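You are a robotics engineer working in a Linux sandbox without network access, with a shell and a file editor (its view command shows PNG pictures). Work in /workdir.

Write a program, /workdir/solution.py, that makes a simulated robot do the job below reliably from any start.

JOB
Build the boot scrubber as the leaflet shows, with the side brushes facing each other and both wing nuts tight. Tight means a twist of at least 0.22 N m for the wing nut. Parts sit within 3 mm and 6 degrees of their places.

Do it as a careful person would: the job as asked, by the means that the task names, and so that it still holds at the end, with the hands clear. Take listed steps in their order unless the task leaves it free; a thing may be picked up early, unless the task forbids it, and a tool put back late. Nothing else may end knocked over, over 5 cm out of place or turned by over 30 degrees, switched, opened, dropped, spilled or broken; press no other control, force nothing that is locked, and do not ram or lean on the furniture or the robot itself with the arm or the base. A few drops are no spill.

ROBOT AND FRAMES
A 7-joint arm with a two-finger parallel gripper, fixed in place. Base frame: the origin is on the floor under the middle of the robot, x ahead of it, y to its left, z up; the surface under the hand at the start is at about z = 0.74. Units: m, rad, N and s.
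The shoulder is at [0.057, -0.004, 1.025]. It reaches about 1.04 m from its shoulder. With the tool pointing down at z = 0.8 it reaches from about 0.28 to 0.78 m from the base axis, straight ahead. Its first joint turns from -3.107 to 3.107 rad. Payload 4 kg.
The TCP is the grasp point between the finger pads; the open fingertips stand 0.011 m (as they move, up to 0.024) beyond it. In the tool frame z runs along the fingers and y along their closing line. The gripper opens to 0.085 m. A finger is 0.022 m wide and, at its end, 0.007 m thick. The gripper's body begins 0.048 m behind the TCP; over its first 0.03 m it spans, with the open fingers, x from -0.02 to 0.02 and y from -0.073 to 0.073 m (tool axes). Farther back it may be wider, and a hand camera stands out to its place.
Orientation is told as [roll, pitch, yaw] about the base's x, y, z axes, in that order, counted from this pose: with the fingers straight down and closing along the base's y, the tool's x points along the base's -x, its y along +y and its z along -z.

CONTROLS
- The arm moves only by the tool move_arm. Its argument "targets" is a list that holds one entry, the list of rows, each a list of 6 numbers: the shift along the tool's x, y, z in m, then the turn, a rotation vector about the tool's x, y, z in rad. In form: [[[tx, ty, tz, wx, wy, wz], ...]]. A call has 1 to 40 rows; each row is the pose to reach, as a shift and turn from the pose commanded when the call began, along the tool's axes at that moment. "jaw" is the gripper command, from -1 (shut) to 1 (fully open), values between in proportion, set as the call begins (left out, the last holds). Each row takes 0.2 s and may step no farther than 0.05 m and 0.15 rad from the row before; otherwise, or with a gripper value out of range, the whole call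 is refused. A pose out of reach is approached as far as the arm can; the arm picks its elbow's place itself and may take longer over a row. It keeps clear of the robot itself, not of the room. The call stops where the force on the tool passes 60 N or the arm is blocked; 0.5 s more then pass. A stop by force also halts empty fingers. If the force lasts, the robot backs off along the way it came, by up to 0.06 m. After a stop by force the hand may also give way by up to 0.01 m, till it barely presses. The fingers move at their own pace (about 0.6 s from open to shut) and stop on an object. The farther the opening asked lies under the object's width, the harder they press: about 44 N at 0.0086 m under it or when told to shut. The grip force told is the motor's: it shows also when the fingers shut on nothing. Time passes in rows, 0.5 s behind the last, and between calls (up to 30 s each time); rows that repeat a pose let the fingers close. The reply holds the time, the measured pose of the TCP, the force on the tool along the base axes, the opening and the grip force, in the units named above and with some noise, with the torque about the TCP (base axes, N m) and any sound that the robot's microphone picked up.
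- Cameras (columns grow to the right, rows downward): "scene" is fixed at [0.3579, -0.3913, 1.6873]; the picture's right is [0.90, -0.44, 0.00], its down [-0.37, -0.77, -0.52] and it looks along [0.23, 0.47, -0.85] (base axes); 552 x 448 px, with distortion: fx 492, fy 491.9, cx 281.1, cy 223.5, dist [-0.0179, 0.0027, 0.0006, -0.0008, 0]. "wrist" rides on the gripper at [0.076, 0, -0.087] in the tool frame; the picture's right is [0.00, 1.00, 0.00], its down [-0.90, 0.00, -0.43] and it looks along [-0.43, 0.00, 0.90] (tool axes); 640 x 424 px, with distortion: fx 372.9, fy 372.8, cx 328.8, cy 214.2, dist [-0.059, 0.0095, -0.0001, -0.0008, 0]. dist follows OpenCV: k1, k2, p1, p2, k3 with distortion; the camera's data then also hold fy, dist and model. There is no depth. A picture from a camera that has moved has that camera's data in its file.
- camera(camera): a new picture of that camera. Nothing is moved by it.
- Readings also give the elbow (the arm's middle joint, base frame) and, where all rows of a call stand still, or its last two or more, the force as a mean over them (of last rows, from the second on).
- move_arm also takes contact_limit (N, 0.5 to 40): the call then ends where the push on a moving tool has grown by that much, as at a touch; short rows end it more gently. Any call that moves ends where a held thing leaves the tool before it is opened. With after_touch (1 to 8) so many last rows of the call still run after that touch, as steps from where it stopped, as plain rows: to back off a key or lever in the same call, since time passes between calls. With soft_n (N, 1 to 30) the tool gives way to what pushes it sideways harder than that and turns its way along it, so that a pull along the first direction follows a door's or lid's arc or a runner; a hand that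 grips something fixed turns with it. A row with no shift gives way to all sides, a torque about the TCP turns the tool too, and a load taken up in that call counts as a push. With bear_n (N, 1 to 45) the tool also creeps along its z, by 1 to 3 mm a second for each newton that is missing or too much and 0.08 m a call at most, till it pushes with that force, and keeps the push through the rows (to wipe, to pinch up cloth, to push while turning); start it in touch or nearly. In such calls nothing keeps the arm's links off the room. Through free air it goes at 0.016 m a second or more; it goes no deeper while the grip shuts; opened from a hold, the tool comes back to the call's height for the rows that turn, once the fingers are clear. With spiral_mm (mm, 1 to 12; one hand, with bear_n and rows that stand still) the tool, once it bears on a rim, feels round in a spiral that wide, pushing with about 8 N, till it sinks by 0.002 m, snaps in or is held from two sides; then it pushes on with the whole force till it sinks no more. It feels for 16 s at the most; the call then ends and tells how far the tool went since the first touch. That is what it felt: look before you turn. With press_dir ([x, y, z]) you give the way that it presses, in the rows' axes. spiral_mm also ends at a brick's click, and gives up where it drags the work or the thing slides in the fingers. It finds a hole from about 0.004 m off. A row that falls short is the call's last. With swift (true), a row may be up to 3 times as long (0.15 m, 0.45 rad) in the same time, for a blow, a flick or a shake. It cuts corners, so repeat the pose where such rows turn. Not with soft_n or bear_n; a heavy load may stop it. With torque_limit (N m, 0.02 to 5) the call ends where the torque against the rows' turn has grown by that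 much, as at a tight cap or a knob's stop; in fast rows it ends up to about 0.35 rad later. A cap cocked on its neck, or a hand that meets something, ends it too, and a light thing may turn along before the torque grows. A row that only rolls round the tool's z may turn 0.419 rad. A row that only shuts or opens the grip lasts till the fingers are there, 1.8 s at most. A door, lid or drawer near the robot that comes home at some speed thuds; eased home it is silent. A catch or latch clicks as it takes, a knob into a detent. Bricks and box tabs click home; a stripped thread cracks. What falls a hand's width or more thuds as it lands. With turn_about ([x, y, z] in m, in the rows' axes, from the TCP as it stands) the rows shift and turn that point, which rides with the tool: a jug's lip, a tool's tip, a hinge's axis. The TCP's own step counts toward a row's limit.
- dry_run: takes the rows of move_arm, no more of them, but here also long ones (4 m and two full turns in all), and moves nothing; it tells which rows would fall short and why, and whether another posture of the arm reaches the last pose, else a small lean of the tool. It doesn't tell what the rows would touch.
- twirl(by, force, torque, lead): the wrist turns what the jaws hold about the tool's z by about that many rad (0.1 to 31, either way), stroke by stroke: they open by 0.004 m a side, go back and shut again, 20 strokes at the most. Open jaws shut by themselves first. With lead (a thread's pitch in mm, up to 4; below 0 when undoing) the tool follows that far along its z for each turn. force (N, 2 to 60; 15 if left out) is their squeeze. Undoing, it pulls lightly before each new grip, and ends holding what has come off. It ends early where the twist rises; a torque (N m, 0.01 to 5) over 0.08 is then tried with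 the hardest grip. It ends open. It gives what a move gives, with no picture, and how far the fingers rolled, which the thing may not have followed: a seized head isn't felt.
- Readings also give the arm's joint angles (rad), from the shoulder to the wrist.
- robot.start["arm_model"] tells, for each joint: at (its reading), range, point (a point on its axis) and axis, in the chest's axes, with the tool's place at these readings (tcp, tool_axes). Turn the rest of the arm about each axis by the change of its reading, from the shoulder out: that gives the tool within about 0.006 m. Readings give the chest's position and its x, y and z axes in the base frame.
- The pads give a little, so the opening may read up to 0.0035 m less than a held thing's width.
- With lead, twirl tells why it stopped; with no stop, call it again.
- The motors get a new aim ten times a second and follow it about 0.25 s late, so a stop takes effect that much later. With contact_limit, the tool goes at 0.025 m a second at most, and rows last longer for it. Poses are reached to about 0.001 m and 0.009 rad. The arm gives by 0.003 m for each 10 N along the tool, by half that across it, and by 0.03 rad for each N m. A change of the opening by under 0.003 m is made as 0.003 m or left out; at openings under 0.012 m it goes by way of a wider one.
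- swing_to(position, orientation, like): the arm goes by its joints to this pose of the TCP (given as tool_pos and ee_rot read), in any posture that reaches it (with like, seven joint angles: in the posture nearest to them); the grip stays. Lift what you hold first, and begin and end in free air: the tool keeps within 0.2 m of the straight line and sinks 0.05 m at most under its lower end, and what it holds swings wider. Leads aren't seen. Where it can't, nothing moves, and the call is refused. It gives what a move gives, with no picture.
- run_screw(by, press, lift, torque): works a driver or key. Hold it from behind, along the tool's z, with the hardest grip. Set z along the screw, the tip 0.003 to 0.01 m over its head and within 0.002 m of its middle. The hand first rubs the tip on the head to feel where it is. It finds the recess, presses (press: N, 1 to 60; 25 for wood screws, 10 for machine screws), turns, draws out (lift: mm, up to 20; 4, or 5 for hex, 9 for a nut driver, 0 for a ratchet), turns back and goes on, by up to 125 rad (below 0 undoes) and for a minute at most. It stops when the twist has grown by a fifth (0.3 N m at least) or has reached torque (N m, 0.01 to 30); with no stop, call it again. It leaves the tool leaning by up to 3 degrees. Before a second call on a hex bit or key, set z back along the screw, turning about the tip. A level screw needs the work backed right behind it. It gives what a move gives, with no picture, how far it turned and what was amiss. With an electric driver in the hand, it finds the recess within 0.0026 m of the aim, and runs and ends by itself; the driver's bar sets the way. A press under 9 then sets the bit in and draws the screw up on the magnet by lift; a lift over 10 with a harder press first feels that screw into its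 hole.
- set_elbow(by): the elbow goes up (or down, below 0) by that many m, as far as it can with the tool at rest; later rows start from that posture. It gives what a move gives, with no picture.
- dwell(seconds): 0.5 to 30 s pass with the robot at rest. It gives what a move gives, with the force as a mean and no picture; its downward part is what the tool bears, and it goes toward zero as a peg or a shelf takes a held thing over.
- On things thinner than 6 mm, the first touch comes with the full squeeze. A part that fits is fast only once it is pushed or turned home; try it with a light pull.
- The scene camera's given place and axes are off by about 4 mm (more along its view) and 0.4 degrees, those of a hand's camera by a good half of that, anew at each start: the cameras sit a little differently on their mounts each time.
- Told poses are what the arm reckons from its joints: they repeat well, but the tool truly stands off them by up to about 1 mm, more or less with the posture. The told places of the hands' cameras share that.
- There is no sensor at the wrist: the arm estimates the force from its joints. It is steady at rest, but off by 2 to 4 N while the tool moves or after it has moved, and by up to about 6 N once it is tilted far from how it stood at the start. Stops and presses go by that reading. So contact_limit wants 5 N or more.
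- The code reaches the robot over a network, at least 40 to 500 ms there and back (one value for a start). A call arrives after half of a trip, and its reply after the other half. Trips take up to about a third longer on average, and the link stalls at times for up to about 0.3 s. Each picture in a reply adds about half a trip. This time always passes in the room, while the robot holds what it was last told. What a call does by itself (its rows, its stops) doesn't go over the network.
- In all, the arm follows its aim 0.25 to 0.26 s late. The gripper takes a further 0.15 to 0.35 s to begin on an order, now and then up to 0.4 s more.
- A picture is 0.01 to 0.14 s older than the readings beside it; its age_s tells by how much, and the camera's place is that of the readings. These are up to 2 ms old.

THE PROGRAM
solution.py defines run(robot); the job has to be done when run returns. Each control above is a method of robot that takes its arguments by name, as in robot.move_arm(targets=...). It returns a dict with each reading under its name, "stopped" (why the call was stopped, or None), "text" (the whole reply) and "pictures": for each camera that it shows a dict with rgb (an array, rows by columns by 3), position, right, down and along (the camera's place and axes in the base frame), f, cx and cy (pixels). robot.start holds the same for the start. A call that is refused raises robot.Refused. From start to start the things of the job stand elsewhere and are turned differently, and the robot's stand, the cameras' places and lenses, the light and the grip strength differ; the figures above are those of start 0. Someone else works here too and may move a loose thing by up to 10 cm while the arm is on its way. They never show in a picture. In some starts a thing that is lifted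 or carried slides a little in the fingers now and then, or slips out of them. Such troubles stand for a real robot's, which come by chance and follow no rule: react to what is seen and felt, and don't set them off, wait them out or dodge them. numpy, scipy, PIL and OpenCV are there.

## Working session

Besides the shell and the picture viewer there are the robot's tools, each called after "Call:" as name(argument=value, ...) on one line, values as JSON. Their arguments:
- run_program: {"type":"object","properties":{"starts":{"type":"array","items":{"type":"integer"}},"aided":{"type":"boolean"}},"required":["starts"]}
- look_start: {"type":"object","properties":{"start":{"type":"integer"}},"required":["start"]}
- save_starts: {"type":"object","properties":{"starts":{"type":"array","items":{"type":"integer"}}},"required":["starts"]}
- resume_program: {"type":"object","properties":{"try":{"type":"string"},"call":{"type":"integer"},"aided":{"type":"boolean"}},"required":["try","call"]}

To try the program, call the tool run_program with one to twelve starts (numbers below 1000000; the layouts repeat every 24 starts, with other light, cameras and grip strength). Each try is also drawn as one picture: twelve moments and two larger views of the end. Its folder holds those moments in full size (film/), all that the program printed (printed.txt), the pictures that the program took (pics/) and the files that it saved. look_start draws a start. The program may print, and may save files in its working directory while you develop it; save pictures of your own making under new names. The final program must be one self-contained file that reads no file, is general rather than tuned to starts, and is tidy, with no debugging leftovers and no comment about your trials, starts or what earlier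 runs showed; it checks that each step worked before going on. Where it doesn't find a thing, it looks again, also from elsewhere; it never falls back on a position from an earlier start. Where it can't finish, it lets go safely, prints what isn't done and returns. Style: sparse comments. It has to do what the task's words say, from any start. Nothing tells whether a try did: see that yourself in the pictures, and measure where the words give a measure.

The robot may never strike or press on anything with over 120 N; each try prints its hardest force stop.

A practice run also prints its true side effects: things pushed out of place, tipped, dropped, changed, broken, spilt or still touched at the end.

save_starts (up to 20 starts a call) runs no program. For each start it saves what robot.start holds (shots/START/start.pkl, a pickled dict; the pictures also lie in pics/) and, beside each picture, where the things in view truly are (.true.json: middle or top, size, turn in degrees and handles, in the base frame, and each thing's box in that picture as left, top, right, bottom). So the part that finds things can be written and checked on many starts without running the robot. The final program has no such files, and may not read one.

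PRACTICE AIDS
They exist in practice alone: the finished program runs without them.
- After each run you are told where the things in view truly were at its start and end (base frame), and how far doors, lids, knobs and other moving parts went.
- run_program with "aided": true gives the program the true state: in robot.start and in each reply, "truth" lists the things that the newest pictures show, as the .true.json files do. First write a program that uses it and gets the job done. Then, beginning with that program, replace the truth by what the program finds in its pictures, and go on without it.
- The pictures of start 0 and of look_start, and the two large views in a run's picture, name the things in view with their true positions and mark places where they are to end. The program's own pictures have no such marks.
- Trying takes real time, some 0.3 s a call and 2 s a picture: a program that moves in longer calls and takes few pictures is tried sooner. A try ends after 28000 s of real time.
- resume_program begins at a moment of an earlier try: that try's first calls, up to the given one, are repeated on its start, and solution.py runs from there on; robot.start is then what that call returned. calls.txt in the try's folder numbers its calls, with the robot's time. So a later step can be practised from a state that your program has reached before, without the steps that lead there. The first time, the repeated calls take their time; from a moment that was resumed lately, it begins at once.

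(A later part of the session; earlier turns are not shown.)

View /workdir/runs/021_start28/film.png

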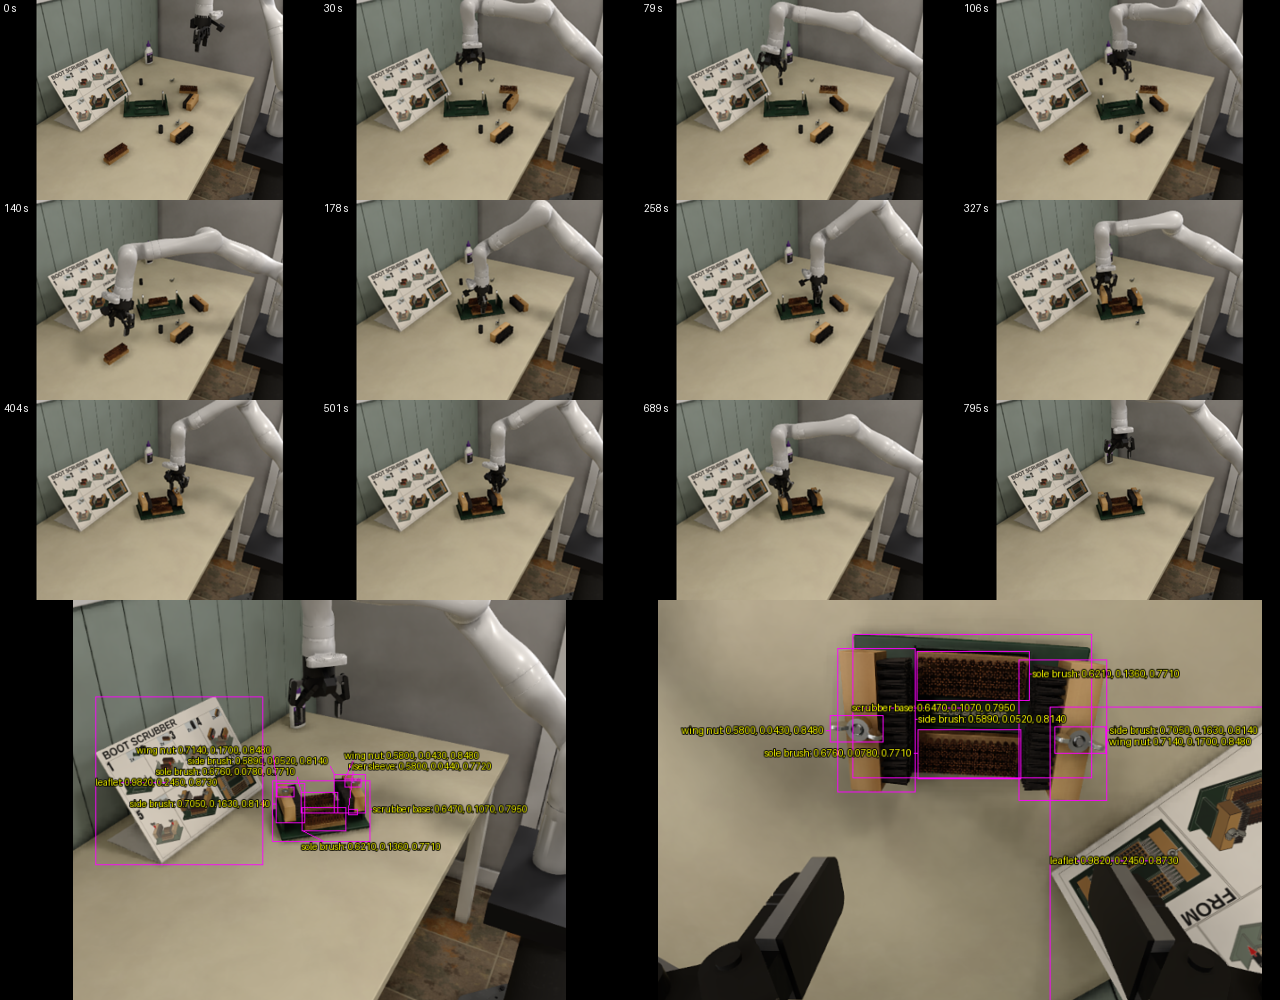

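```bash
cd /workdir/runs; grep -h -B3 -A1 'EXTRA out of reach' 021_start24/log.txt 021_start28/log.txt 021_start33/log.txt | grep -v EXTRA | cut -c1-260 | head -40; grep -c 'EXTRA out of reach' 021_*/log.txt; grep -h SEATED 021_*/log.txt | grep -v True | cut -c1-200; grep -h "since the first touch" 021_*/log.txt | grep EXTRA | cut -c1-120
```

```text
[17]   look 8 t 33
[18]    . move 14 {'jaw': 1.0} p [571.3, 194.5, 950.1] r [-0.001, 0.0, 1.407] F [0.6, 0.1, 1.1] Mz -0.17 w 0.0851 0.2 q [1.0, -0.649, 1.393, -1.627]
[19]    . set_  {'by': 0.2} p [571.7, 194.3, 950.0] r [-0.001, 0.0, 1.407] F [0.4, -0.1, 0.5] Mz -0.01 w 0.0851 0.1 q [0.119, -0.075, 1.236, -2.04] out of reach, approached as far as the arm can: row 1
[20]   look 9 t 40
--
[39]    . move 1 {'jaw': -1.0} p [642.7, 517.1, 768.1] r [0.0, 0.501, -1.585] F [0.6, 1.4, 1.6] Mz 0.04 w 0.04 29.5 q [-0.747, 0.36, 0.925, 0.897]
[40]    . move 15  p [426.0, 393.6, 821.6] r [-0.002, 0.499, -1.267] F [1.4, 0.7, -1.1] Mz 0.05 w 0.04 30.2 q [-0.904, 0.408, 0.592, 0.951]
[41]    . set_  {'by': 0.2} p [426.1, 393.7, 821.4] r [-0.002, 0.499, -1.267] F [0.8, 1.4, -0.5] Mz -0.1 w 0.04 29.4 q [-0.131, -0.668, 0.668, 1.85] out of reach, approached as far as the arm can: row 1
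[42]    . move 3 {'contact_limit': 7} p [426.8, 393.5, 767.9] r [0.0, 0.501, -1.265] F [0.8, 0.7, 4.8] Mz -0.08 w 0.04 30.1 q [-0.188, -0.696, 0.552, 1.932]
--
[193] SEATED wing nut 1 True [[0.8, 0.59, 0.46, -0.21, 1.02, 0.14]] 
[194]    . move 16 {'jaw': 1.0} p [570.3, 191.6, 950.1] r [-0.003, -0.003, 1.4] F [0.4, 0.3, 0.5] Mz -0.06 w 0.0851 0.0 q [1.14, -0.747, 1.438, -1.559]
[195]    . set_  {'by': 0.2} p [570.4, 191.3, 950.5] r [0.0, -0.004, 1.4] F [-0.2, 0.1, 0.2] Mz -0.23 w 0.0851 0.2 q [0.475, -0.298, 1.26, -1.874] out of reach, approached as far as the arm can: row 1
[196]   look 34 t 431
--
[1]    . move 25 {'jaw': 1.0} p [410.5, 245.4, 1108.8] r [0.002, 0.44, -2.529] F [1.0, 1.1, -0.3] Mz 0.05 w 0.0853 0.1 q [1.063, 0.176, 0.96, -0.152]
[2]    . set_  {'by': 0.2} p [410.5, 245.4, 1108.8] r [0.002, 0.44, -2.529] F [1.0, 1.0, -0.3] Mz 0.05 w 0.0853 0.0 q [1.063, 0.176, 0.96, -0.152] out of reach, approached as far as the arm can: row 1
[3]   look 1 t 7
--
[5]   look 2 t 10
[6]    . move 14 {'jaw': 1.0} p [726.8, 141.1, 1105.1] r [-0.005, 0.558, -2.936] F [-0.4, 1.7, -1.1] Mz -0.12 w 0.0853 0.1 q [0.958, -0.717, 1.07, 0.426]
[7]    . set_  {'by': 0.2} p [726.7, 141.4, 1105.8] r [-0.006, 0.559, -2.937] F [-0.9, -0.6, 0.3] Mz 0.01 w 0.0853 0.0 q [0.45, -0.332, 0.962, 0.204] out of reach, approached as far as the arm can: row 1
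[8]   look 3 t 17
--
[17]   look 8 t 33
[18]    . move 14 {'jaw': 1.0} p [619.7, 186.1, 949.6] r [0.002, 0.0, 1.365] F [0.1, 0.3, 1.1] Mz -0.07 w 0.0851 0.1 q [0.944, -0.668, 1.473, -1.691]
[19]    . set_  {'by': 0.2} p [620.0, 185.9, 949.9] r [0.0, 0.0, 1.365] F [0.6, -0.1, 0.7] Mz 0.01 w 0.0851 0.1 q [0.379, -0.262, 1.351, -1.93] out of reach, approached as far as the arm can: row 1
[20]   look 9 t 38
--
[47]    . move 1 {'jaw': -1.0} p [806.5, 490.8, 767.0] r [0.003, 0.703, -2.557] F [-0.8, -0.3, 0.0] Mz 0.13 w 0.04 21.5 q [-0.077, 0.127, 0.447, -0.061]
[48]    . move 25  p [426.5, 391.0, 819.4] r [0.005, 0.701, -1.26] F [-0.5, -1.9, 0.0] Mz -0.12 w 0.04 21.9 q [-1.077, 0.483, 0.517, 1.026]
[49]    . set_  {'by': 0.2} p [426.6, 391.1, 819.6] r [0.007, 0.7, -1.26] F [-1.2, -0.8, -0.3] Mz -0.11 w 0.04 21.7 q [-0.26, -0.888, 0.672, 2.178] out of reach, approached as far as the arm can: row 1
[50]    . move 3 {'contact_limit': 7} p [426.8, 391.5, 766.7] r [0.005, 0.702, -1.26] F [-1.0, -1.5, 3.9] Mz -0.2 w 0.04 21.9 q [-0.311, -0.923, 0.572, 2.283] stopped in row 3: the force on the tool changed by as much as was asked; the commanded pose now lies 
--
[84]    . move 7  p [550.7, -1.7, 949.7] r [-0.004, 0.0, 3.138] F [0.9, 0.7, -0.9] Mz -0.04 w 0.0141 0.1 q [0.602, -0.33, 1.18, 0.288]
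[85]    . move 15 {'jaw': 1.0} p [619.6, 188.4, 949.6] r [0.005, -0.002, 1.365] F [1.6, -0.2, 0.4] Mz 0.06 w 0.0851 0.1 q [0.974, -0.695, 1.491, -1.681]
[86]    . set_  {'by': 0.2} p [619.9, 187.8, 950.4] r [0.002, -0.003, 1.365] F [0.8, 1.0, -0.6] Mz -0.02 w 0.0851 0.1 q [0.499, -0.349, 1.37, -1.88] out of reach, approached as far as the arm can: row 1
[87]   look 25 t 199
--
[122]    . move 22 {'jaw': 1.0} p [374.6, -472.2, 949.0] r [-0.152, -0.051, 0.346] F [1.3, 0.7, -1.2] Mz 0.1 w 0.0851 0.0 q [0.888, -0.627, 1.147, -1.344]
021_start24/log.txt:3
021_start25/log.txt:0
021_start26/log.txt:4
021_start27/log.txt:0
021_start28/log.txt:2
021_start29/log.txt:1
021_start30/log.txt:1
021_start31/log.txt:2
021_start32/log.txt:2
021_start33/log.txt:6
021_start34/log.txt:1
021_start35/log.txt:2
[91] EXTRA the tool went since the first touch: [-0.001, -0.0007, -0.045] stopped in row 2: it sank and bears again, or 
[99] EXTRA the tool went since the first touch: [0.0001, 0.0001, -0.0449] stopped in row 2: it sank and bears again, or 
[123] EXTRA the tool went since the first touch: [-0.0012, -0.0002, 0.0003] stopped in row 2: it sank and bears again, o
[143] EXTRA the tool went since the first touch: [-0.0008, 0.0011, 0.0002] stopped in row 2: it sank and bears again, or
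[215] EXTRA the tool went since the first touch: [-0.0004, 0.0, -0.0004] stopped in row 2: it sank and bears again, or i
[179] EXTRA the tool went since the first touch: [0.0013, 0.0009, -0.0448] stopped in row 2: it sank and bears again, or
[92] EXTRA the tool went since the first touch: [-0.0008, 0.0006, -0.0449] stopped in row 2: it sank and bears again, or
```

```bash
cd /workdir/runs; for f in $(grep -l "since the first touch" 021_*/log.txt); do echo == $f; grep -B7 -A7 -E "EXTRA the tool went since the first touch: \[.*, .*, -?0.000" $f | grep -v EXTRA | sed 's/ q \[.*\]\( st\| the\)/\1/; s/ q \[[^]]*\]$//' | cut -c1-190; done
```

```text
== 021_start24/log.txt
== 021_start25/log.txt
== 021_start28/log.txt
[119]    . move 12  p [589.8, 52.9, 911.3] r [0.003, 0.0, 2.328] F [-1.0, 1.7, -2.4] Mz 0.05 w 0.052 36.0
[120]   look 31 t 276
[120] HOLD side brush 0.89 mid [0.0, -0.4, -0.4] turn [0.0, 0.0, 0.2] 
[121]    . move 1  p [589.1, 52.6, 898.9] r [0.003, 0.0, 2.326] F [0.9, 0.5, -2.3] Mz 0.02 w 0.052 35.7
[122]    . move 4 {'contact_limit': 7} p [590.3, 52.3, 836.0] r [0.003, 0.0, 2.326] F [-1.1, -0.9, -0.8] Mz -0.17 w 0.052 35.5 stopped in row 4: the force on the tool changed by as much as w
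[123]    . move 2 {'bear_n': 8, 'spiral_mm': 3} p [588.8, 52.1, 836.4] r [-0.016, 0.009, 2.323] F [2.6, 1.9, 0.1] Mz -0.03 w 0.052 35.4 stopped in row 2: it sank and bears again, or is held 
[124]    . move 1 {'contact_limit': 7} p [588.9, 52.1, 836.4] r [-0.016, 0.009, 2.323] F [2.0, 2.0, 1.1] Mz -0.04 w 0.052 36.0 stopped in row 1: the force on the tool changed by as much as w
[125]    . move 4  p [588.0, 51.8, 903.9] r [-0.018, 0.009, 2.325] F [0.7, 0.7, -2.3] Mz 0.02 w 0.052 35.6
[126]    . move 1  p [589.1, 52.4, 911.3] r [0.002, -0.002, 2.33] F [0.2, 2.4, -1.6] Mz 0.03 w 0.052 35.3
[127]   look 32 t 294
[127] HOLD side brush 0.91 mid [-0.2, 0.0, 3.5] turn [0.0, 0.0, 0.0] 
[128]    . move 1  p [589.9, 52.0, 902.2] r [0.002, -0.002, 2.33] F [0.9, 0.7, -2.7] Mz 0.08 w 0.052 35.6
--
[139]    . move 9  p [706.5, 161.9, 910.9] r [0.002, 0.004, -0.815] F [-0.9, 2.1, -1.2] Mz -0.07 w 0.052 36.1
[140]   look 35 t 323
[140] HOLD side brush 0.92 mid [-0.3, -0.4, -0.3] turn [0.0, 0.0, 0.1] 
[141]    . move 1  p [706.5, 162.7, 899.7] r [0.002, 0.003, -0.807] F [-0.3, 2.6, -1.6] Mz 0.06 w 0.052 35.6
[142]    . move 4 {'contact_limit': 7} p [706.1, 163.2, 876.5] r [0.002, 0.003, -0.807] F [-1.2, 0.7, -1.6] Mz -0.04 w 0.052 35.9 stopped in row 2: the force on the tool changed by as much a
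[143]    . move 2 {'bear_n': 8, 'spiral_mm': 3} p [705.4, 163.4, 832.7] r [-0.005, -0.002, -0.817] F [-1.5, 0.5, 0.4] Mz -0.14 w 0.052 36.0 stopped in row 2: it sank and bears again, or is h
[144]    . move 1 {'contact_limit': 7} p [705.4, 163.4, 832.6] r [-0.003, -0.002, -0.815] F [-1.6, 0.8, 2.7] Mz -0.13 w 0.052 35.2
[145]    . move 1 {'jaw': 0.65} p [705.4, 163.5, 832.8] r [-0.005, -0.002, -0.817] F [-0.2, 1.8, 0.2] Mz -0.18 w 0.07 0.0
[146]    . move 5  p [706.1, 164.1, 920.1] r [-0.003, 0.0, -0.817] F [1.8, 1.5, -1.7] Mz -0.06 w 0.07 0.2
[147]   look 36 t 345
[147] SEATED side brush 1 True [[0.93, 0.94, -1.32, 0.31, 0.71, 0.47]] 
[147] PLAN seat wing nut [510.1, 176.4, 740.0] yaw 88.4 tilt 0.0 m27  polar [0.48, 0.37, 0.77, 0.0, 0.0, 1.17] w 19.0 open 0.045 0.0s
[147] PLAN seat wing nut [510.1, 176.4, 740.0] yaw 88.4 tilt 0.0 m27  polar [0.48, 0.37, 0.77, 0.0, 0.0, 1.17] w 19.0 open 0.045 0.0s
== 021_start32/log.txt
[211]    . move 20  p [681.8, 228.5, 898.4] r [0.0, 0.002, -1.496] F [-1.6, 0.3, 0.0] Mz -0.02 w 0.0187 33.9
[212]   look 39 t 538
[212] HOLD wing nut 0.64 mid [1.6, -0.2, -3.1] turn [0.0, 0.0, -0.2] 
[213]    . move 1  p [682.0, 227.3, 883.6] r [0.0, 0.002, -1.487] F [-2.2, -0.5, 0.3] Mz -0.1 w 0.0187 35.1
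[214]    . move 1 {'contact_limit': 7} p [681.9, 227.6, 871.6] r [0.0, 0.005, -1.489] F [-1.8, 0.1, 0.6] Mz 0.01 w 0.0187 34.6 stopped in row 1: the force on the tool changed by as much as w
[215]    . move 2 {'bear_n': 8, 'spiral_mm': 3} p [681.5, 227.5, 871.2] r [0.019, 0.009, -1.494] F [-1.0, 0.3, 0.1] Mz -0.03 w 0.0187 34.9 stopped in row 2: it sank and bears again, or is he
[216]    . move 1 {'contact_limit': 7} p [681.5, 227.5, 871.2] r [0.019, 0.009, -1.494] F [-1.8, -0.1, 0.8] Mz -0.04 w 0.0187 34.6 stopped in row 1: the force on the tool changed by as much 
[217]    . move 1 {'jaw': 0.32} p [681.5, 227.5, 871.2] r [0.018, 0.009, -1.494] F [-1.8, -0.3, 0.6] Mz -0.03 w 0.056 0.0
[218]    . move 1  p [681.2, 228.6, 864.4] r [0.0, 0.002, -1.494] F [-2.1, 0.5, 0.4] Mz 0.02 w 0.056 0.0
[219]    . move 1 {'jaw': -1.0} p [681.7, 228.7, 864.9] r [0.002, 0.002, -1.494] F [0.0, 1.5, 0.2] Mz -0.06 w 0.0187 35.0
[220]    . move 15 {'torque_limit': 0.5} p [682.0, 226.0, 863.7] r [0.0, -0.002, 1.663] F [1.6, -1.3, 0.4] Mz 0.08 w 0.0187 34.9
[221]    . move 1 {'jaw': 0.32} p [681.6, 227.8, 863.4] r [0.002, -0.002, 1.67] F [-0.9, 0.1, 0.2] Mz 0.09 w 0.0563 0.0
== 021_start33/log.txt
== 021_start34/log.txt
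```

Call:
run_program(starts=[36,37,38,39,40,41,42,43,44,45,46,47])

```text
start 36: the program ran to its end; ended at 731 s after 286 calls; force stops 0; side effects: none; picture: runs/022_start36/film.png
truly, at the start (base frame, m): scrubber base middle [0.61, 0.1, 0.795], turned -90.0 degrees; sole brush middle [0.792, 0.383, 0.759], turned -42.0 degrees; riser sleeve middle [0.4, 0.205, 0.76], turned -53.0 degrees; side brush middle [0.567, 0.334, 0.762], turned 54.0 degrees; sole brush middle [0.716, -0.223, 0.759], turned -3.0 degrees; riser sleeve middle [0.543, -0.071, 0.76], turned 45.0 degrees; side brush middle [0.461, -0.305, 0.762], turned 0.0 degrees; wing nut middle [0.479, 0.031, 0.751], turned 102.0 degrees; wing nut middle [0.476, -0.119, 0.751], turned 148.0 degrees
truly, at the end (base frame, m): scrubber base middle [0.61, 0.1, 0.795], turned -90.0 degrees; sole brush middle [0.57, 0.1, 0.771], turned 90.0 degrees; riser sleeve middle [0.61, 0.193, 0.772], turned -172.0 degrees; side brush middle [0.61, 0.181, 0.814], turned 90.0 degrees; sole brush middle [0.651, 0.1, 0.771], turned 90.0 degrees; side brush middle [0.609, 0.02, 0.814], turned -90.0 degrees; wing nut middle [0.61, 0.008, 0.848], turned -149.0 degrees; wing nut middle [0.61, 0.192, 0.848], turned -126.0 degrees; leaflet middle [0.875, 0.079, 0.873], turned -101.0 degrees
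setback: the hand met something on its way in
The boot scrubber is built and both wing nuts are tight.

start 37: the program ran to its end; ended at 783 s after 319 calls; force stops 0; side effects: none; picture: runs/022_start37/film.png
truly, at the start (base frame, m): scrubber base middle [0.561, -0.165, 0.795], turned 99.0 degrees; sole brush middle [0.803, 0.466, 0.759], turned 167.0 degrees; riser sleeve middle [0.627, 0.101, 0.76], turned 72.0 degrees; side brush middle [0.573, 0.561, 0.762], turned -113.0 degrees; sole brush middle [0.533, 0.087, 0.759], turned 137.0 degrees; riser sleeve middle [0.726, 0.256, 0.76], turned -66.0 degrees; side brush middle [0.75, 0.044, 0.762], turned 123.0 degrees; wing nut middle [0.52, 0.367, 0.751], turned -74.0 degrees; wing nut middle [0.747, -0.119, 0.751], turned -56.0 degrees
truly, at the end (base frame, m): scrubber base middle [0.561, -0.165, 0.795], turned 99.0 degrees; sole brush middle [0.601, -0.159, 0.771], turned 99.0 degrees; side brush middle [0.575, -0.244, 0.814], turned -81.0 degrees; sole brush middle [0.522, -0.172, 0.771], turned 99.0 degrees; riser sleeve middle [0.577, -0.256, 0.772], turned 14.0 degrees; side brush middle [0.548, -0.086, 0.814], turned 99.0 degrees; wing nut middle [0.576, -0.256, 0.848], turned -178.0 degrees; wing nut middle [0.546, -0.074, 0.848], turned 16.0 degrees
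setback: the hand met something on its way in
setback: the fingers did not close on what they should have
The boot scrubber is built and both wing nuts are tight.

start 38: the program ran to its end; ended at 956 s after 385 calls; force stops 0; side effects: none; picture: runs/022_start38/film.png
truly, at the start (base frame, m): scrubber base middle [0.557, 0.09, 0.795], turned 19.0 degrees; sole brush middle [0.878, 0.365, 0.759], turned -173.0 degrees; riser sleeve middle [0.726, 0.011, 0.76], turned -37.0 degrees; side brush middle [0.532, 0.327, 0.762], turned 152.0 degrees; sole brush middle [0.782, 0.167, 0.759], turned -78.0 degrees; riser sleeve middle [0.644, -0.143, 0.76], turned -149.0 degrees; side brush middle [0.7, -0.302, 0.762], turned -166.0 degrees; wing nut middle [0.709, 0.316, 0.751], turned 1.0 degrees; wing nut middle [0.735, -0.065, 0.751], turned 74.0 degrees
truly, at the end (base frame, m): scrubber base middle [0.557, 0.09, 0.795], turned 18.0 degrees; sole brush middle [0.569, 0.052, 0.771], turned -162.0 degrees; side brush middle [0.633, 0.116, 0.814], turned 18.0 degrees; sole brush middle [0.544, 0.128, 0.771], turned 18.0 degrees; side brush middle [0.48, 0.065, 0.814], turned -162.0 degrees; wing nut middle [0.469, 0.061, 0.848], turned 46.0 degrees; wing nut middle [0.644, 0.119, 0.848], turned 36.0 degrees
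setback: the sole brush slipped out of the fingers
setback: the sole brush slipped out of the fingers
setback: the sole brush slipped out of the fingers
setback: the side brush slipped out of the fingers
The boot scrubber is built and both wing nuts are tight.

start 39: the program ran to its end; ended at 684 s after 316 calls; force stops 0; side effects: none; picture: runs/022_start39/film.png
truly, at the start (base frame, m): scrubber base middle [0.704, 0.16, 0.795], turned 3.0 degrees; sole brush middle [0.792, 0.394, 0.759], turned 48.0 degrees; riser sleeve middle [0.628, 0.356, 0.76], turned 49.0 degrees; side brush middle [0.784, 0.534, 0.762], turned 101.0 degrees; sole brush middle [0.584, -0.009, 0.759], turned 9.0 degrees; riser sleeve middle [0.6, -0.129, 0.76], turned -176.0 degrees; side brush middle [0.659, -0.236, 0.762], turned -153.0 degrees; wing nut middle [0.53, 0.122, 0.751], turned -24.0 degrees; wing nut middle [0.708, -0.003, 0.751], turned 99.0 degrees
truly, at the end (base frame, m): scrubber base middle [0.631, 0.148, 0.795], turned -1.0 degrees; sole brush middle [0.632, 0.188, 0.771], turned 179.0 degrees; side brush middle [0.551, 0.15, 0.814], turned 179.0 degrees; sole brush middle [0.63, 0.108, 0.771], turned -1.0 degrees; side brush middle [0.711, 0.147, 0.814], turned -1.0 degrees; wing nut middle [0.539, 0.15, 0.848], turned 45.0 degrees; wing nut middle [0.723, 0.146, 0.848], turned 42.0 degrees; leaflet middle [0.969, 0.114, 0.873], turned -89.0 degrees
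The boot scrubber is built and both wing nuts are tight.

start 40: the program ran to its end; ended at 545 s after 262 calls; force stops 0; side effects: none; picture: runs/022_start40/film.png
truly, at the start (base frame, m): scrubber base middle [0.685, 0.059, 0.795], turned 75.0 degrees; sole brush middle [0.437, 0.118, 0.759], turned 64.0 degrees; riser sleeve middle [0.609, 0.417, 0.76], turned 107.0 degrees; side brush middle [0.611, 0.283, 0.762], turned 10.0 degrees; sole brush middle [0.546, -0.186, 0.759], turned -163.0 degrees; riser sleeve middle [0.654, -0.199, 0.76], turned 60.0 degrees; side brush middle [0.67, -0.315, 0.762], turned 46.0 degrees; wing nut middle [0.72, 0.269, 0.751], turned 54.0 degrees; wing nut middle [0.535, -0.105, 0.751], turned -92.0 degrees
truly, at the end (base frame, m): scrubber base middle [0.685, 0.059, 0.795], turned 74.0 degrees; sole brush middle [0.647, 0.07, 0.771], turned 74.0 degrees; riser sleeve middle [0.71, 0.148, 0.772], turned -33.0 degrees; side brush middle [0.664, -0.018, 0.814], turned -106.0 degrees; sole brush middle [0.724, 0.048, 0.771], turned -106.0 degrees; side brush middle [0.707, 0.136, 0.814], turned 74.0 degrees; wing nut middle [0.71, 0.147, 0.848], turned 40.0 degrees; wing nut middle [0.661, -0.03, 0.848], turned 23.0 degrees; leaflet middle [0.938, 0.109, 0.873], turned -97.0 degrees
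The boot scrubber is built and both wing nuts are tight.

start 41: the program ran to its end; ended at 672 s after 307 calls; force stops 0; side effects: none; picture: runs/022_start41/film.png
truly, at the start (base frame, m): scrubber base middle [0.536, 0.046, 0.795], turned -168.0 degrees; sole brush middle [0.7, 0.312, 0.759], turned 60.0 degrees; riser sleeve middle [0.522, 0.216, 0.76], turned -81.0 degrees; side brush middle [0.434, 0.248, 0.762], turned 155.0 degrees; sole brush middle [0.537, -0.377, 0.759], turned -17.0 degrees; riser sleeve middle [0.74, 0.043, 0.76], turned -10.0 degrees; side brush middle [0.662, -0.134, 0.762], turned 146.0 degrees; wing nut middle [0.638, 0.501, 0.751], turned 56.0 degrees; wing nut middle [0.799, -0.237, 0.751], turned -90.0 degrees
truly, at the end (base frame, m): scrubber base middle [0.536, 0.046, 0.795], turned -168.0 degrees; sole brush middle [0.528, 0.085, 0.771], turned 12.0 degrees; side brush middle [0.458, 0.029, 0.814], turned -168.0 degrees; sole brush middle [0.544, 0.006, 0.771], turned 12.0 degrees; side brush middle [0.615, 0.062, 0.814], turned 12.0 degrees; wing nut middle [0.626, 0.065, 0.848], turned 30.0 degrees; wing nut middle [0.446, 0.026, 0.848], turned -148.0 degrees; leaflet middle [0.891, 0.047, 0.873], turned -88.0 degrees
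setback: the hand met something on its way in
The boot scrubber is built and both wing nuts are tight.

start 42: the program ran to its end; ended at 590 s after 289 calls; force stops 0; side effects: none; picture: runs/022_start42/film.png
truly, at the start (base frame, m): scrubber base middle [0.544, 0.113, 0.795], turned -24.0 degrees; sole brush middle [0.723, 0.358, 0.759], turned -126.0 degrees; riser sleeve middle [0.423, 0.297, 0.76], turned -71.0 degrees; side brush middle [0.512, 0.54, 0.762], turned -118.0 degrees; sole brush middle [0.622, -0.115, 0.759], turned -91.0 degrees; riser sleeve middle [0.604, 0.295, 0.76], turned 122.0 degrees; side brush middle [0.505, -0.077, 0.762], turned 85.0 degrees; wing nut middle [0.623, 0.477, 0.751], turned -105.0 degrees; wing nut middle [0.504, -0.259, 0.751], turned -94.0 degrees
truly, at the end (base frame, m): scrubber base middle [0.544, 0.113, 0.795], turned -24.0 degrees; sole brush middle [0.561, 0.15, 0.771], turned 156.0 degrees; side brush middle [0.618, 0.081, 0.814], turned -24.0 degrees; sole brush middle [0.527, 0.077, 0.771], turned -24.0 degrees; side brush middle [0.471, 0.146, 0.814], turned 156.0 degrees; wing nut middle [0.46, 0.151, 0.848], turned -134.0 degrees; wing nut middle [0.628, 0.076, 0.848], turned 39.0 degrees; leaflet middle [0.885, 0.163, 0.873], turned -90.0 degrees
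The boot scrubber is built and both wing nuts are tight.

start 43: the program ran to its end; ended at 620 s after 293 calls; force stops 0; side effects: none; picture: runs/022_start43/film.png
truly, at the start (base frame, m): scrubber base middle [0.533, -0.039, 0.795], turned -179.0 degrees; sole brush middle [0.764, 0.33, 0.759], turned 166.0 degrees; riser sleeve middle [0.617, 0.185, 0.76], turned 84.0 degrees; side brush middle [0.568, 0.406, 0.762], turned 88.0 degrees; sole brush middle [0.743, 0.009, 0.759], turned -120.0 degrees; riser sleeve middle [0.738, 0.099, 0.76], turned 178.0 degrees; side brush middle [0.742, -0.144, 0.762], turned -90.0 degrees; wing nut middle [0.533, 0.251, 0.751], turned -105.0 degrees; wing nut middle [0.69, 0.154, 0.751], turned 33.0 degrees
truly, at the end (base frame, m): scrubber base middle [0.533, -0.039, 0.795], turned -179.0 degrees; sole brush middle [0.533, -0.079, 0.771], turned -178.0 degrees; side brush middle [0.453, -0.041, 0.814], turned -179.0 degrees; sole brush middle [0.533, 0.001, 0.771], turned -179.0 degrees; side brush middle [0.613, -0.038, 0.814], turned 1.0 degrees; wing nut middle [0.625, -0.037, 0.848], turned -156.0 degrees; wing nut middle [0.441, -0.042, 0.848], turned 28.0 degrees
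setback: the riser sleeve cannot be fitted as it is held
The boot scrubber is built and both wing nuts are tight.

start 44: the program ran to its end; ended at 740 s after 316 calls; force stops 0; side effects: none; picture: runs/022_start44/film.png
truly, at the start (base frame, m): scrubber base middle [0.61, 0.318, 0.795], turned 98.0 degrees; sole brush middle [0.76, 0.68, 0.759], turned -167.0 degrees; riser sleeve middle [0.451, 0.517, 0.76], turned 121.0 degrees; side brush middle [0.375, 0.698, 0.762], turned -39.0 degrees; sole brush middle [0.755, 0.05, 0.759], turned 124.0 degrees; riser sleeve middle [0.409, 0.471, 0.76], turned 178.0 degrees; side brush middle [0.432, 0.117, 0.762], turned -149.0 degrees; wing nut middle [0.536, 0.594, 0.751], turned 157.0 degrees; wing nut middle [0.484, 0.28, 0.751], turned 82.0 degrees
truly, at the end (base frame, m): scrubber base middle [0.61, 0.318, 0.795], turned 98.0 degrees; sole brush middle [0.57, 0.313, 0.771], turned -82.0 degrees; riser sleeve middle [0.622, 0.227, 0.772], turned 172.0 degrees; side brush middle [0.599, 0.397, 0.814], turned 98.0 degrees; sole brush middle [0.65, 0.324, 0.771], turned -82.0 degrees; side brush middle [0.621, 0.239, 0.814], turned -82.0 degrees; wing nut middle [0.597, 0.409, 0.848], turned -121.0 degrees; wing nut middle [0.623, 0.227, 0.848], turned 52.0 degrees; leaflet middle [0.878, 0.405, 0.873], turned -89.0 degrees
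setback: the hand met something on its way in
The boot scrubber is built and both wing nuts are tight.

start 45: the program ran to its end; ended at 823 s after 366 calls; force stops 0; side effects: none; picture: runs/022_start45/film.png
truly, at the start (base frame, m): scrubber base middle [0.749, 0.101, 0.795], turned 77.0 degrees; sole brush middle [0.894, 0.434, 0.759], turned -27.0 degrees; riser sleeve middle [0.552, 0.06, 0.76], turned -74.0 degrees; side brush middle [0.623, 0.421, 0.762], turned 156.0 degrees; sole brush middle [0.72, -0.261, 0.759], turned 131.0 degrees; riser sleeve middle [0.674, 0.281, 0.76], turned -106.0 degrees; side brush middle [0.492, -0.079, 0.762], turned 163.0 degrees; wing nut middle [0.699, 0.361, 0.751], turned 90.0 degrees; wing nut middle [0.773, -0.134, 0.751], turned -37.0 degrees
truly, at the end (base frame, m): scrubber base middle [0.713, 0.093, 0.795], turned 92.0 degrees; sole brush middle [0.753, 0.095, 0.771], turned 92.0 degrees; side brush middle [0.711, 0.173, 0.814], turned 92.0 degrees; sole brush middle [0.673, 0.092, 0.771], turned -88.0 degrees; side brush middle [0.716, 0.013, 0.814], turned -88.0 degrees; wing nut middle [0.709, 0.185, 0.848], turned 42.0 degrees; wing nut middle [0.716, 0.001, 0.848], turned 37.0 degrees; leaflet middle [1.011, 0.036, 0.873], turned -89.0 degrees
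setback: the sole brush is coming loose
setback: the sole brush slipped out of the fingers
setback: the wing nut slipped out of the fingers
The boot scrubber is built and both wing nuts are tight.

start 46: the program ran to its end; ended at 681 s after 288 calls; force stops 0; side effects: none; picture: runs/022_start46/film.png
truly, at the start (base frame, m): scrubber base middle [0.636, 0.113, 0.795], turned 28.0 degrees; sole brush middle [0.57, 0.343, 0.759], turned -44.0 degrees; riser sleeve middle [0.804, 0.296, 0.76], turned -5.0 degrees; side brush middle [0.628, 0.535, 0.762], turned -12.0 degrees; sole brush middle [0.76, -0.096, 0.759], turned 48.0 degrees; riser sleeve middle [0.625, -0.251, 0.76], turned -28.0 degrees; side brush middle [0.621, -0.095, 0.762], turned 63.0 degrees; wing nut middle [0.517, 0.457, 0.751], turned -32.0 degrees; wing nut middle [0.506, -0.098, 0.751], turned 45.0 degrees
truly, at the end (base frame, m): scrubber base middle [0.636, 0.113, 0.795], turned 28.0 degrees; sole brush middle [0.618, 0.149, 0.771], turned 28.0 degrees; side brush middle [0.708, 0.151, 0.814], turned 28.0 degrees; sole brush middle [0.656, 0.078, 0.771], turned 28.0 degrees; side brush middle [0.566, 0.076, 0.814], turned -152.0 degrees; wing nut middle [0.718, 0.157, 0.848], turned 48.0 degrees; wing nut middle [0.555, 0.069, 0.848], turned 32.0 degrees; leaflet middle [0.94, 0.034, 0.873], turned -91.0 degrees
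The boot scrubber is built and both wing nuts are tight.

start 47: the program ran to its end; ended at 825 s after 350 calls; force stops 0; side effects: none; picture: runs/022_start47/film.png
truly, at the start (base frame, m): scrubber base middle [0.626, 0.057, 0.795], turned 83.0 degrees; sole brush middle [0.497, 0.304, 0.759], turned 42.0 degrees; riser sleeve middle [0.618, 0.272, 0.76], turned 110.0 degrees; side brush middle [0.592, 0.499, 0.762], turned -168.0 degrees; sole brush middle [0.61, -0.17, 0.759], turned 62.0 degrees; riser sleeve middle [0.824, -0.161, 0.76], turned -9.0 degrees; side brush middle [0.416, 0.089, 0.762], turned -166.0 degrees; wing nut middle [0.745, 0.262, 0.751], turned -89.0 degrees; wing nut middle [0.463, 0.205, 0.751], turned -68.0 degrees
truly, at the end (base frame, m): scrubber base middle [0.627, 0.057, 0.795], turned 83.0 degrees; sole brush middle [0.587, 0.062, 0.771], turned 83.0 degrees; side brush middle [0.637, 0.137, 0.814], turned 83.0 degrees; sole brush middle [0.666, 0.052, 0.771], turned 83.0 degrees; side brush middle [0.616, -0.023, 0.814], turned -97.0 degrees; wing nut middle [0.615, -0.034, 0.848], turned -147.0 degrees; wing nut middle [0.638, 0.148, 0.848], turned -129.0 degrees; leaflet middle [0.948, 0.221, 0.873], turned -93.0 degrees
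setback: the riser sleeve slipped out of the fingers
setback: the wing nut slipped out of the fingers
The boot scrubber is built and both wing nuts are tight.
```

```bash
cd /workdir/runs; for s in 36 37 41 44; do echo == $s; grep -B6 -A24 "SETBACK the hand met" 022_start$s/log.txt | grep -vE "EXTRA|look|'jaw': 1.0" | sed 's/ q \[[^]]*\]//; s/stopped in row.*/STOP/' | cut -c1-170 | head -14;  grep -E "EXAMINE|SEARCHED" 022_start$s/log.txt | cut -c1-250; done; echo == 43; grep -B12 -A6 "SETBACK" 022_start43/log.txt | sed 's/ q \[[^]]*\]//; s/stopped in row.*/STOP/' | cut -c1-170
```

```text
== 36
[43] PLAN seat sole brush [424.1, 398.7, 740.0] yaw -73.0 tilt 0.0 m34  polar [0.54, 0.83, 0.77, 0.0, 0.0, 1.04] w 39.6 open 0.066 0.0s
[44]    . move 1 {'jaw': 0.55} p [424.1, 398.9, 861.3] r [0.002, 0.002, -1.267] F [0.9, 0.6, -0.6] Mz 0.0 w 0.0665 0.1
[45]    . move 5 {'contact_limit': 12} p [429.1, 400.0, 792.5] r [0.024, 0.007, -1.279] F [-0.4, 1.2, 1.6] Mz 0.14 w 0.0675 0.3 STOP
[45] SETBACK the hand met something on its way in
[46]    . move 1 {'jaw': 0.92} p [429.0, 399.9, 791.2] r [0.024, 0.007, -1.279] F [0.1, 1.0, -0.4] Mz 0.05 w 0.0813 0.0
[47]    . move 3  p [428.9, 399.4, 831.4] r [0.027, 0.007, -1.278] F [0.5, 0.4, -1.3] Mz -0.1 w 0.0815 0.1
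[48]    . move 6  p [426.1, 398.1, 949.3] r [0.024, 0.007, -1.279] F [0.3, 0.1, -1.2] Mz 0.05 w 0.0815 0.0
[56] EXAMINE [448.3, 451.8, 760.0] [[0.67, 0.78, 1.0]] ['sole brush [447.5, 457.0, 740.0] yaw 107.2 tilt 0.0 m26736x '] 3s
[56] SEARCHED sole brush ['sole brush [447.5, 457.0, 740.0] yaw 107.2 tilt 0.0 m24063x ']
[56] PLAN seat sole brush [447.5, 457.0, 740.0] yaw 107.2 tilt 0.0 m24063x  polar [0.6, 0.87, 0.77, 0.0, 0.0, 1.0] w 39.6 open 0.066 0.0s
[56] PLAN seat sole brush [447.5, 457.0, 740.0] yaw 107.2 tilt 0.0 m24063x  polar [0.6, 0.87, 0.77, 0.0, 0.0, 1.0] w 39.6 open 0.066 0.0s
[58] PLAN seat sole brush [447.5, 457.0, 740.0] yaw 107.2 tilt 0.0 m0x  polar [0.6, 0.87, 0.77, 0.0, 0.0, 1.0] w 39.6 open 0.066 0.0s
[59]    . move 1 {'jaw': 0.55} p [448.0, 457.1, 861.1] r [0.0, 0.0, -1.272] F [0.3, -0.7, -0.8] Mz -0.05 w 0.0665 0.1
[60]    . move 5 {'contact_limit': 12} p [448.4, 456.3, 770.9] r [0.0, 0.0, -1.272] F [0.1, -0.9, -0.3] Mz 0.01 w 0.0665 0.0
[56] EXAMINE [448.3, 451.8, 760.0] [[0.67, 0.78, 1.0]] ['sole brush [447.5, 457.0, 740.0] yaw 107.2 tilt 0.0 m26736x '] 3s
[56] SEARCHED sole brush ['sole brush [447.5, 457.0, 740.0] yaw 107.2 tilt 0.0 m24063x ']
== 37
[21] PLAN seat sole brush [532.7, 87.5, 740.0] yaw -44.0 tilt 0.0 m22  polar [0.48, 0.18, 0.77, 0.0, 0.0, -0.95] w 39.6 open 0.066 0.0s
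[22]    . move 1 {'jaw': 0.55} p [532.8, 87.4, 861.3] r [0.002, 0.002, 2.377] F [-0.9, 0.4, -0.9] Mz 0.03 w 0.0661 0.0
[23]    . move 5 {'contact_limit': 12} p [536.0, 90.3, 793.4] r [-0.019, 0.004, 2.381] F [-0.4, -0.4, 0.1] Mz 0.06 w 0.0669 0.1 STOP
[23] SETBACK the hand met something on its way in
[24]    . move 1 {'jaw': 0.9} p [536.2, 90.4, 792.2] r [-0.019, 0.004, 2.381] F [-0.6, -0.2, -2.9] Mz 0.05 w 0.0815 0.0
[25]    . move 2  p [535.1, 90.1, 832.7] r [-0.021, 0.006, 2.381] F [-1.1, -0.8, -1.4] Mz 0.05 w 0.0815 0.1
[26]    . move 6  p [534.0, 88.9, 948.1] r [-0.014, 0.004, 2.381] F [-0.8, -1.6, -1.3] Mz -0.06 w 0.0815 0.0
[34] EXAMINE [516.6, 150.9, 760.0] [[0.71, 0.82, 1.0]] ['sole brush [514.3, 153.2, 740.0] yaw 138.1 tilt 0.0 m27963x '] 3s
[34] SEARCHED sole brush ['sole brush [514.3, 153.2, 740.0] yaw 138.1 tilt 0.0 m25166x ', 'sole brush [802.9, 462.7, 740.0] yaw 167.0 tilt 0.0 m16 ']
[34] PLAN seat sole brush [514.3, 153.2, 740.0] yaw 138.1 tilt 0.0 m25166x  polar [0.48, 0.33, 0.77, 0.0, 0.0, -1.06] w 39.6 open 0.066 0.0s
[34] PLAN seat sole brush [514.3, 153.2, 740.0] yaw 138.1 tilt 0.0 m25166x  polar [0.48, 0.33, 0.77, 0.0, 0.0, -1.06] w 39.6 open 0.066 0.0s
[36] PLAN seat sole brush [514.3, 153.2, 740.0] yaw 138.1 tilt 0.0 m0x  polar [0.48, 0.33, 0.77, 0.0, 0.0, -1.06] w 39.6 open 0.066 0.0s
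[37]    . move 1 {'jaw': 0.55} p [514.2, 152.5, 861.6] r [-0.004, -0.002, 2.41] F [-0.8, -0.3, -1.2] Mz 0.01 w 0.0664 0.1
[38]    . move 5 {'contact_limit': 12} p [514.1, 152.8, 771.3] r [-0.004, -0.002, 2.41] F [-0.4, 0.0, -2.2] Mz 0.04 w 0.0664 0.1
[34] EXAMINE [516.6, 150.9, 760.0] [[0.71, 0.82, 1.0]] ['sole brush [514.3, 153.2, 740.0] yaw 138.1 tilt 0.0 m27963x '] 3s
[34] SEARCHED sole brush ['sole brush [514.3, 153.2, 740.0] yaw 138.1 tilt 0.0 m25166x ', 'sole brush [802.9, 462.7, 740.0] yaw 167.0 tilt 0.0 m16 ']
[62] EXAMINE [802.1, 462.9, 760.0] [[0.71, 0.83, 1.0]] ['sole brush [803.7, 465.8, 740.0] yaw -12.3 tilt 0.0 m27715x '] 3s
[62] SEARCHED sole brush ['sole brush [803.7, 465.8, 740.0] yaw -12.3 tilt 0.0 m24943x ']
== 41
[99] PLAN spot [0.54, -0.35, 0.77, 0.44, -0.25, 1.06] wing nut [799.2, -235.6, 740.0] yaw -90.8 tilt 0.0 m32  polar [0.77, -0.3, 0.77, -0.44, -0.23, -1.08] w 19.0 open 0.
[101]    . move 5 {'contact_limit': 12} p [792.7, -200.3, 822.7] r [-0.005, 0.494, 1.756] F [-1.2, -0.1, -2.1] Mz 0.07 w 0.0853 0.1 STOP
[101] SETBACK the hand met something on its way in
[103]    . move 3  p [789.3, -181.9, 857.9] r [0.0, 0.497, 1.759] F [0.3, 1.1, -1.2] Mz 0.07 w 0.0853 0.1
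[104]    . move 5  p [780.9, -181.8, 949.9] r [0.0, 0.496, 1.759] F [1.2, 1.3, -2.4] Mz -0.06 w 0.0853 0.1
[112] EXAMINE [924.9, -476.3, 760.0] [[0.28, 0.78, 0.8]] [] 2s
[118] EXAMINE [797.8, -236.5, 760.0] [[0.74, 0.31, 1.0]] ['wing nut [799.1, -235.9, 740.0] yaw -90.4 tilt 0.0 m1005x '] 3s
[118] SEARCHED wing nut ['wing nut [799.1, -235.9, 740.0] yaw -90.4 tilt 0.0 m905x ', 'wing nut [637.8, 502.5, 740.0] yaw -124.2 tilt 0.0 m9 ']
[118] PLAN spot [0.55, -0.34, 0.77, 0.0, 0.45, 0.0] wing nut [799.1, -235.9, 740.0] yaw -90.4 tilt 0.0 m905x  polar [0.77, -0.3, 0.77, -0.4, -0.21, 2.07] w 19.0 open 0.08
[118] PLAN spot [0.55, -0.34, 0.77, 0.0, 0.45, 0.0] wing nut [799.1, -235.9, 740.0] yaw -90.4 tilt 0.0 m905x  polar [0.77, -0.3, 0.77, -0.4, -0.21, 2.07] w 19.0 open 0.08
[112] EXAMINE [924.9, -476.3, 760.0] [[0.28, 0.78, 0.8]] [] 2s
[118] EXAMINE [797.8, -236.5, 760.0] [[0.74, 0.31, 1.0]] ['wing nut [799.1, -235.9, 740.0] yaw -90.4 tilt 0.0 m1005x '] 3s
[118] SEARCHED wing nut ['wing nut [799.1, -235.9, 740.0] yaw -90.4 tilt 0.0 m905x ', 'wing nut [637.8, 502.5, 740.0] yaw -124.2 tilt 0.0 m9 ']
== 44
[108] PLAN seat side brush [315.4, 476.5, 740.0] yaw -116.9 tilt 0.0 m36  polar [0.54, 1.1, 0.78, 0.0, 0.0, 0.0] w 52.0 open 0.078 0.0s
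[109]    . move 1 {'jaw': 0.84} p [304.1, 482.3, 869.7] r [0.003, 0.001, -2.042] F [-0.4, 1.4, 1.1] Mz 0.25 w 0.0784 0.0
[110]    . move 5 {'contact_limit': 12} p [304.9, 482.9, 792.8] r [-0.005, 0.0, -2.039] F [0.1, 0.3, 2.2] Mz 0.2 w 0.0796 0.2 STOP
[110] SETBACK the hand met something on its way in
[112]    . move 3  p [304.4, 482.2, 832.0] r [0.0, 0.005, -2.039] F [0.0, 1.8, -0.5] Mz 0.39 w 0.0852 0.1
[113]    . move 6  p [304.1, 481.9, 949.8] r [0.0, 0.007, -2.038] F [-0.3, 1.0, 0.9] Mz 0.21 w 0.0852 0.0
[121] EXAMINE [266.2, 433.8, 760.0] [[0.79, 0.81, 1.0]] ['side brush [276.9, 432.0, 740.0] yaw -116.6 tilt 0.0 m41953x '] 3s
[121] SEARCHED side brush ['side brush [276.9, 432.0, 740.0] yaw -116.6 tilt 0.0 m37758x ']
[121] PLAN seat side brush [276.9, 432.0, 740.0] yaw -116.6 tilt 0.0 m37758x  polar [0.48, 1.13, 0.78, 0.0, 0.0, -0.02] w 52.0 open 0.078 0.0s
[121] PLAN seat side brush [276.9, 432.0, 740.0] yaw -116.6 tilt 0.0 m37758x  polar [0.48, 1.13, 0.78, 0.0, 0.0, -0.02] w 52.0 open 0.078 0.0s
[123] PLAN seat side brush [276.9, 432.0, 740.0] yaw -116.6 tilt 0.0 m0x  polar [0.48, 1.13, 0.78, 0.0, 0.0, -0.02] w 52.0 open 0.078 0.0s
[124]    . move 1 {'jaw': 0.84} p [266.2, 437.1, 870.1] r [-0.001, 0.003, -2.033] F [0.7, 1.5, 0.2] Mz 0.04 w 0.0784 0.0
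[125]    . move 5 {'contact_limit': 12} p [266.3, 437.4, 779.9] r [0.001, 0.002, -2.033] F [0.0, 1.3, 0.7] Mz 0.28 w 0.0784 0.1
[126]    . move 1 {'jaw': -1.0} p [266.4, 437.4, 780.2] r [0.001, 0.003, -2.033] F [-0.7, 0.7, 0.2] Mz 0.21 w 0.052 22.2
[121] EXAMINE [266.2, 433.8, 760.0] [[0.79, 0.81, 1.0]] ['side brush [276.9, 432.0, 740.0] yaw -116.6 tilt 0.0 m41953x '] 3s
[121] SEARCHED side brush ['side brush [276.9, 432.0, 740.0] yaw -116.6 tilt 0.0 m37758x ']
== 43
[65] PLAN seat riser sleeve [617.3, 185.3, 740.0] yaw -132.2 tilt 0.0 m17  polar [0.59, 0.32, 0.79, 0.0, 0.0, 0.0] w 22.0 open 0.048 0.0s
[65] PLAN seat riser sleeve [617.3, 185.3, 740.0] yaw -132.2 tilt 0.0 m17  polar [0.59, 0.32, 0.79, 0.0, 0.0, 0.0] w 22.0 open 0.048 0.0s
[66]    . move 11 {'jaw': 1.0} p [617.1, 185.4, 898.1] r [0.0, 0.0, -2.821] F [1.4, 0.6, -1.4] Mz 0.27 w 0.0851 0.0
[67]   look 21 t 134
[67] PLAN seat riser sleeve [616.4, 184.5, 740.0] yaw 149.1 tilt 0.0 m38  polar [0.59, 0.32, 0.79, 0.0, 0.0, 0.0] w 22.0 open 0.048 0.0s
[68]    . move 1 {'jaw': 0.13} p [616.5, 184.5, 878.9] r [0.0, 0.0, -2.821] F [1.2, -0.3, -0.2] Mz 0.16 w 0.0483 0.1
[69]    . move 5 {'contact_limit': 12} p [616.2, 184.6, 789.1] r [0.002, 0.0, -2.821] F [1.6, 0.4, -1.7] Mz 0.2 w 0.0483 0.0
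[70]    . move 1 {'jaw': -1.0} p [616.2, 184.6, 789.0] r [0.0, 0.0, -2.821] F [1.6, 0.3, -1.7] Mz 0.19 w 0.0216 22.0
[71]    . move 13  p [429.5, 82.9, 844.3] r [0.0, 0.0, -3.122] F [0.5, 2.1, -1.6] Mz 0.14 w 0.0216 21.9
[72]    . move 9  p [440.5, -41.4, 920.8] r [-0.002, 0.0, -3.12] F [1.0, 2.4, -1.3] Mz 0.1 w 0.0216 22.6
[73]   look 22 t 148
[73] HOLD riser sleeve 0.83 mid [-0.7, 0.0, -34.2] turn [-0.1, 36.5, 0.1] 
[73] SETBACK the riser sleeve cannot be fitted as it is held
[74]    . move 8 {'contact_limit': 7} p [441.0, -42.1, 802.5] r [0.0, 0.0, -3.12] F [0.2, -0.1, 0.2] Mz 0.08 w 0.0216 21.2 STOP
[74] EXTRA STOP
[75]    . move 1 {'jaw': -0.16} p [441.0, -42.1, 802.5] r [0.0, 0.0, -3.12] F [0.4, -0.1, -0.4] Mz 0.09 w 0.0357 0.1
[76]    . move 3  p [440.7, -41.2, 843.0] r [0.0, 0.0, -3.12] F [-0.1, 0.7, -1.3] Mz -0.03 w 0.0357 0.0
[77]    . move 6  p [441.0, -41.1, 950.0] r [-0.002, 0.002, -3.12] F [1.3, 1.2, -1.0] Mz 0.07 w 0.0357 0.0
[78]    . move 20 {'jaw': 1.0} p [532.8, -39.1, 970.0] r [0.0, -0.002, -1.026] F [-0.5, 2.2, -1.2] Mz -0.02 w 0.0849 0.0
```

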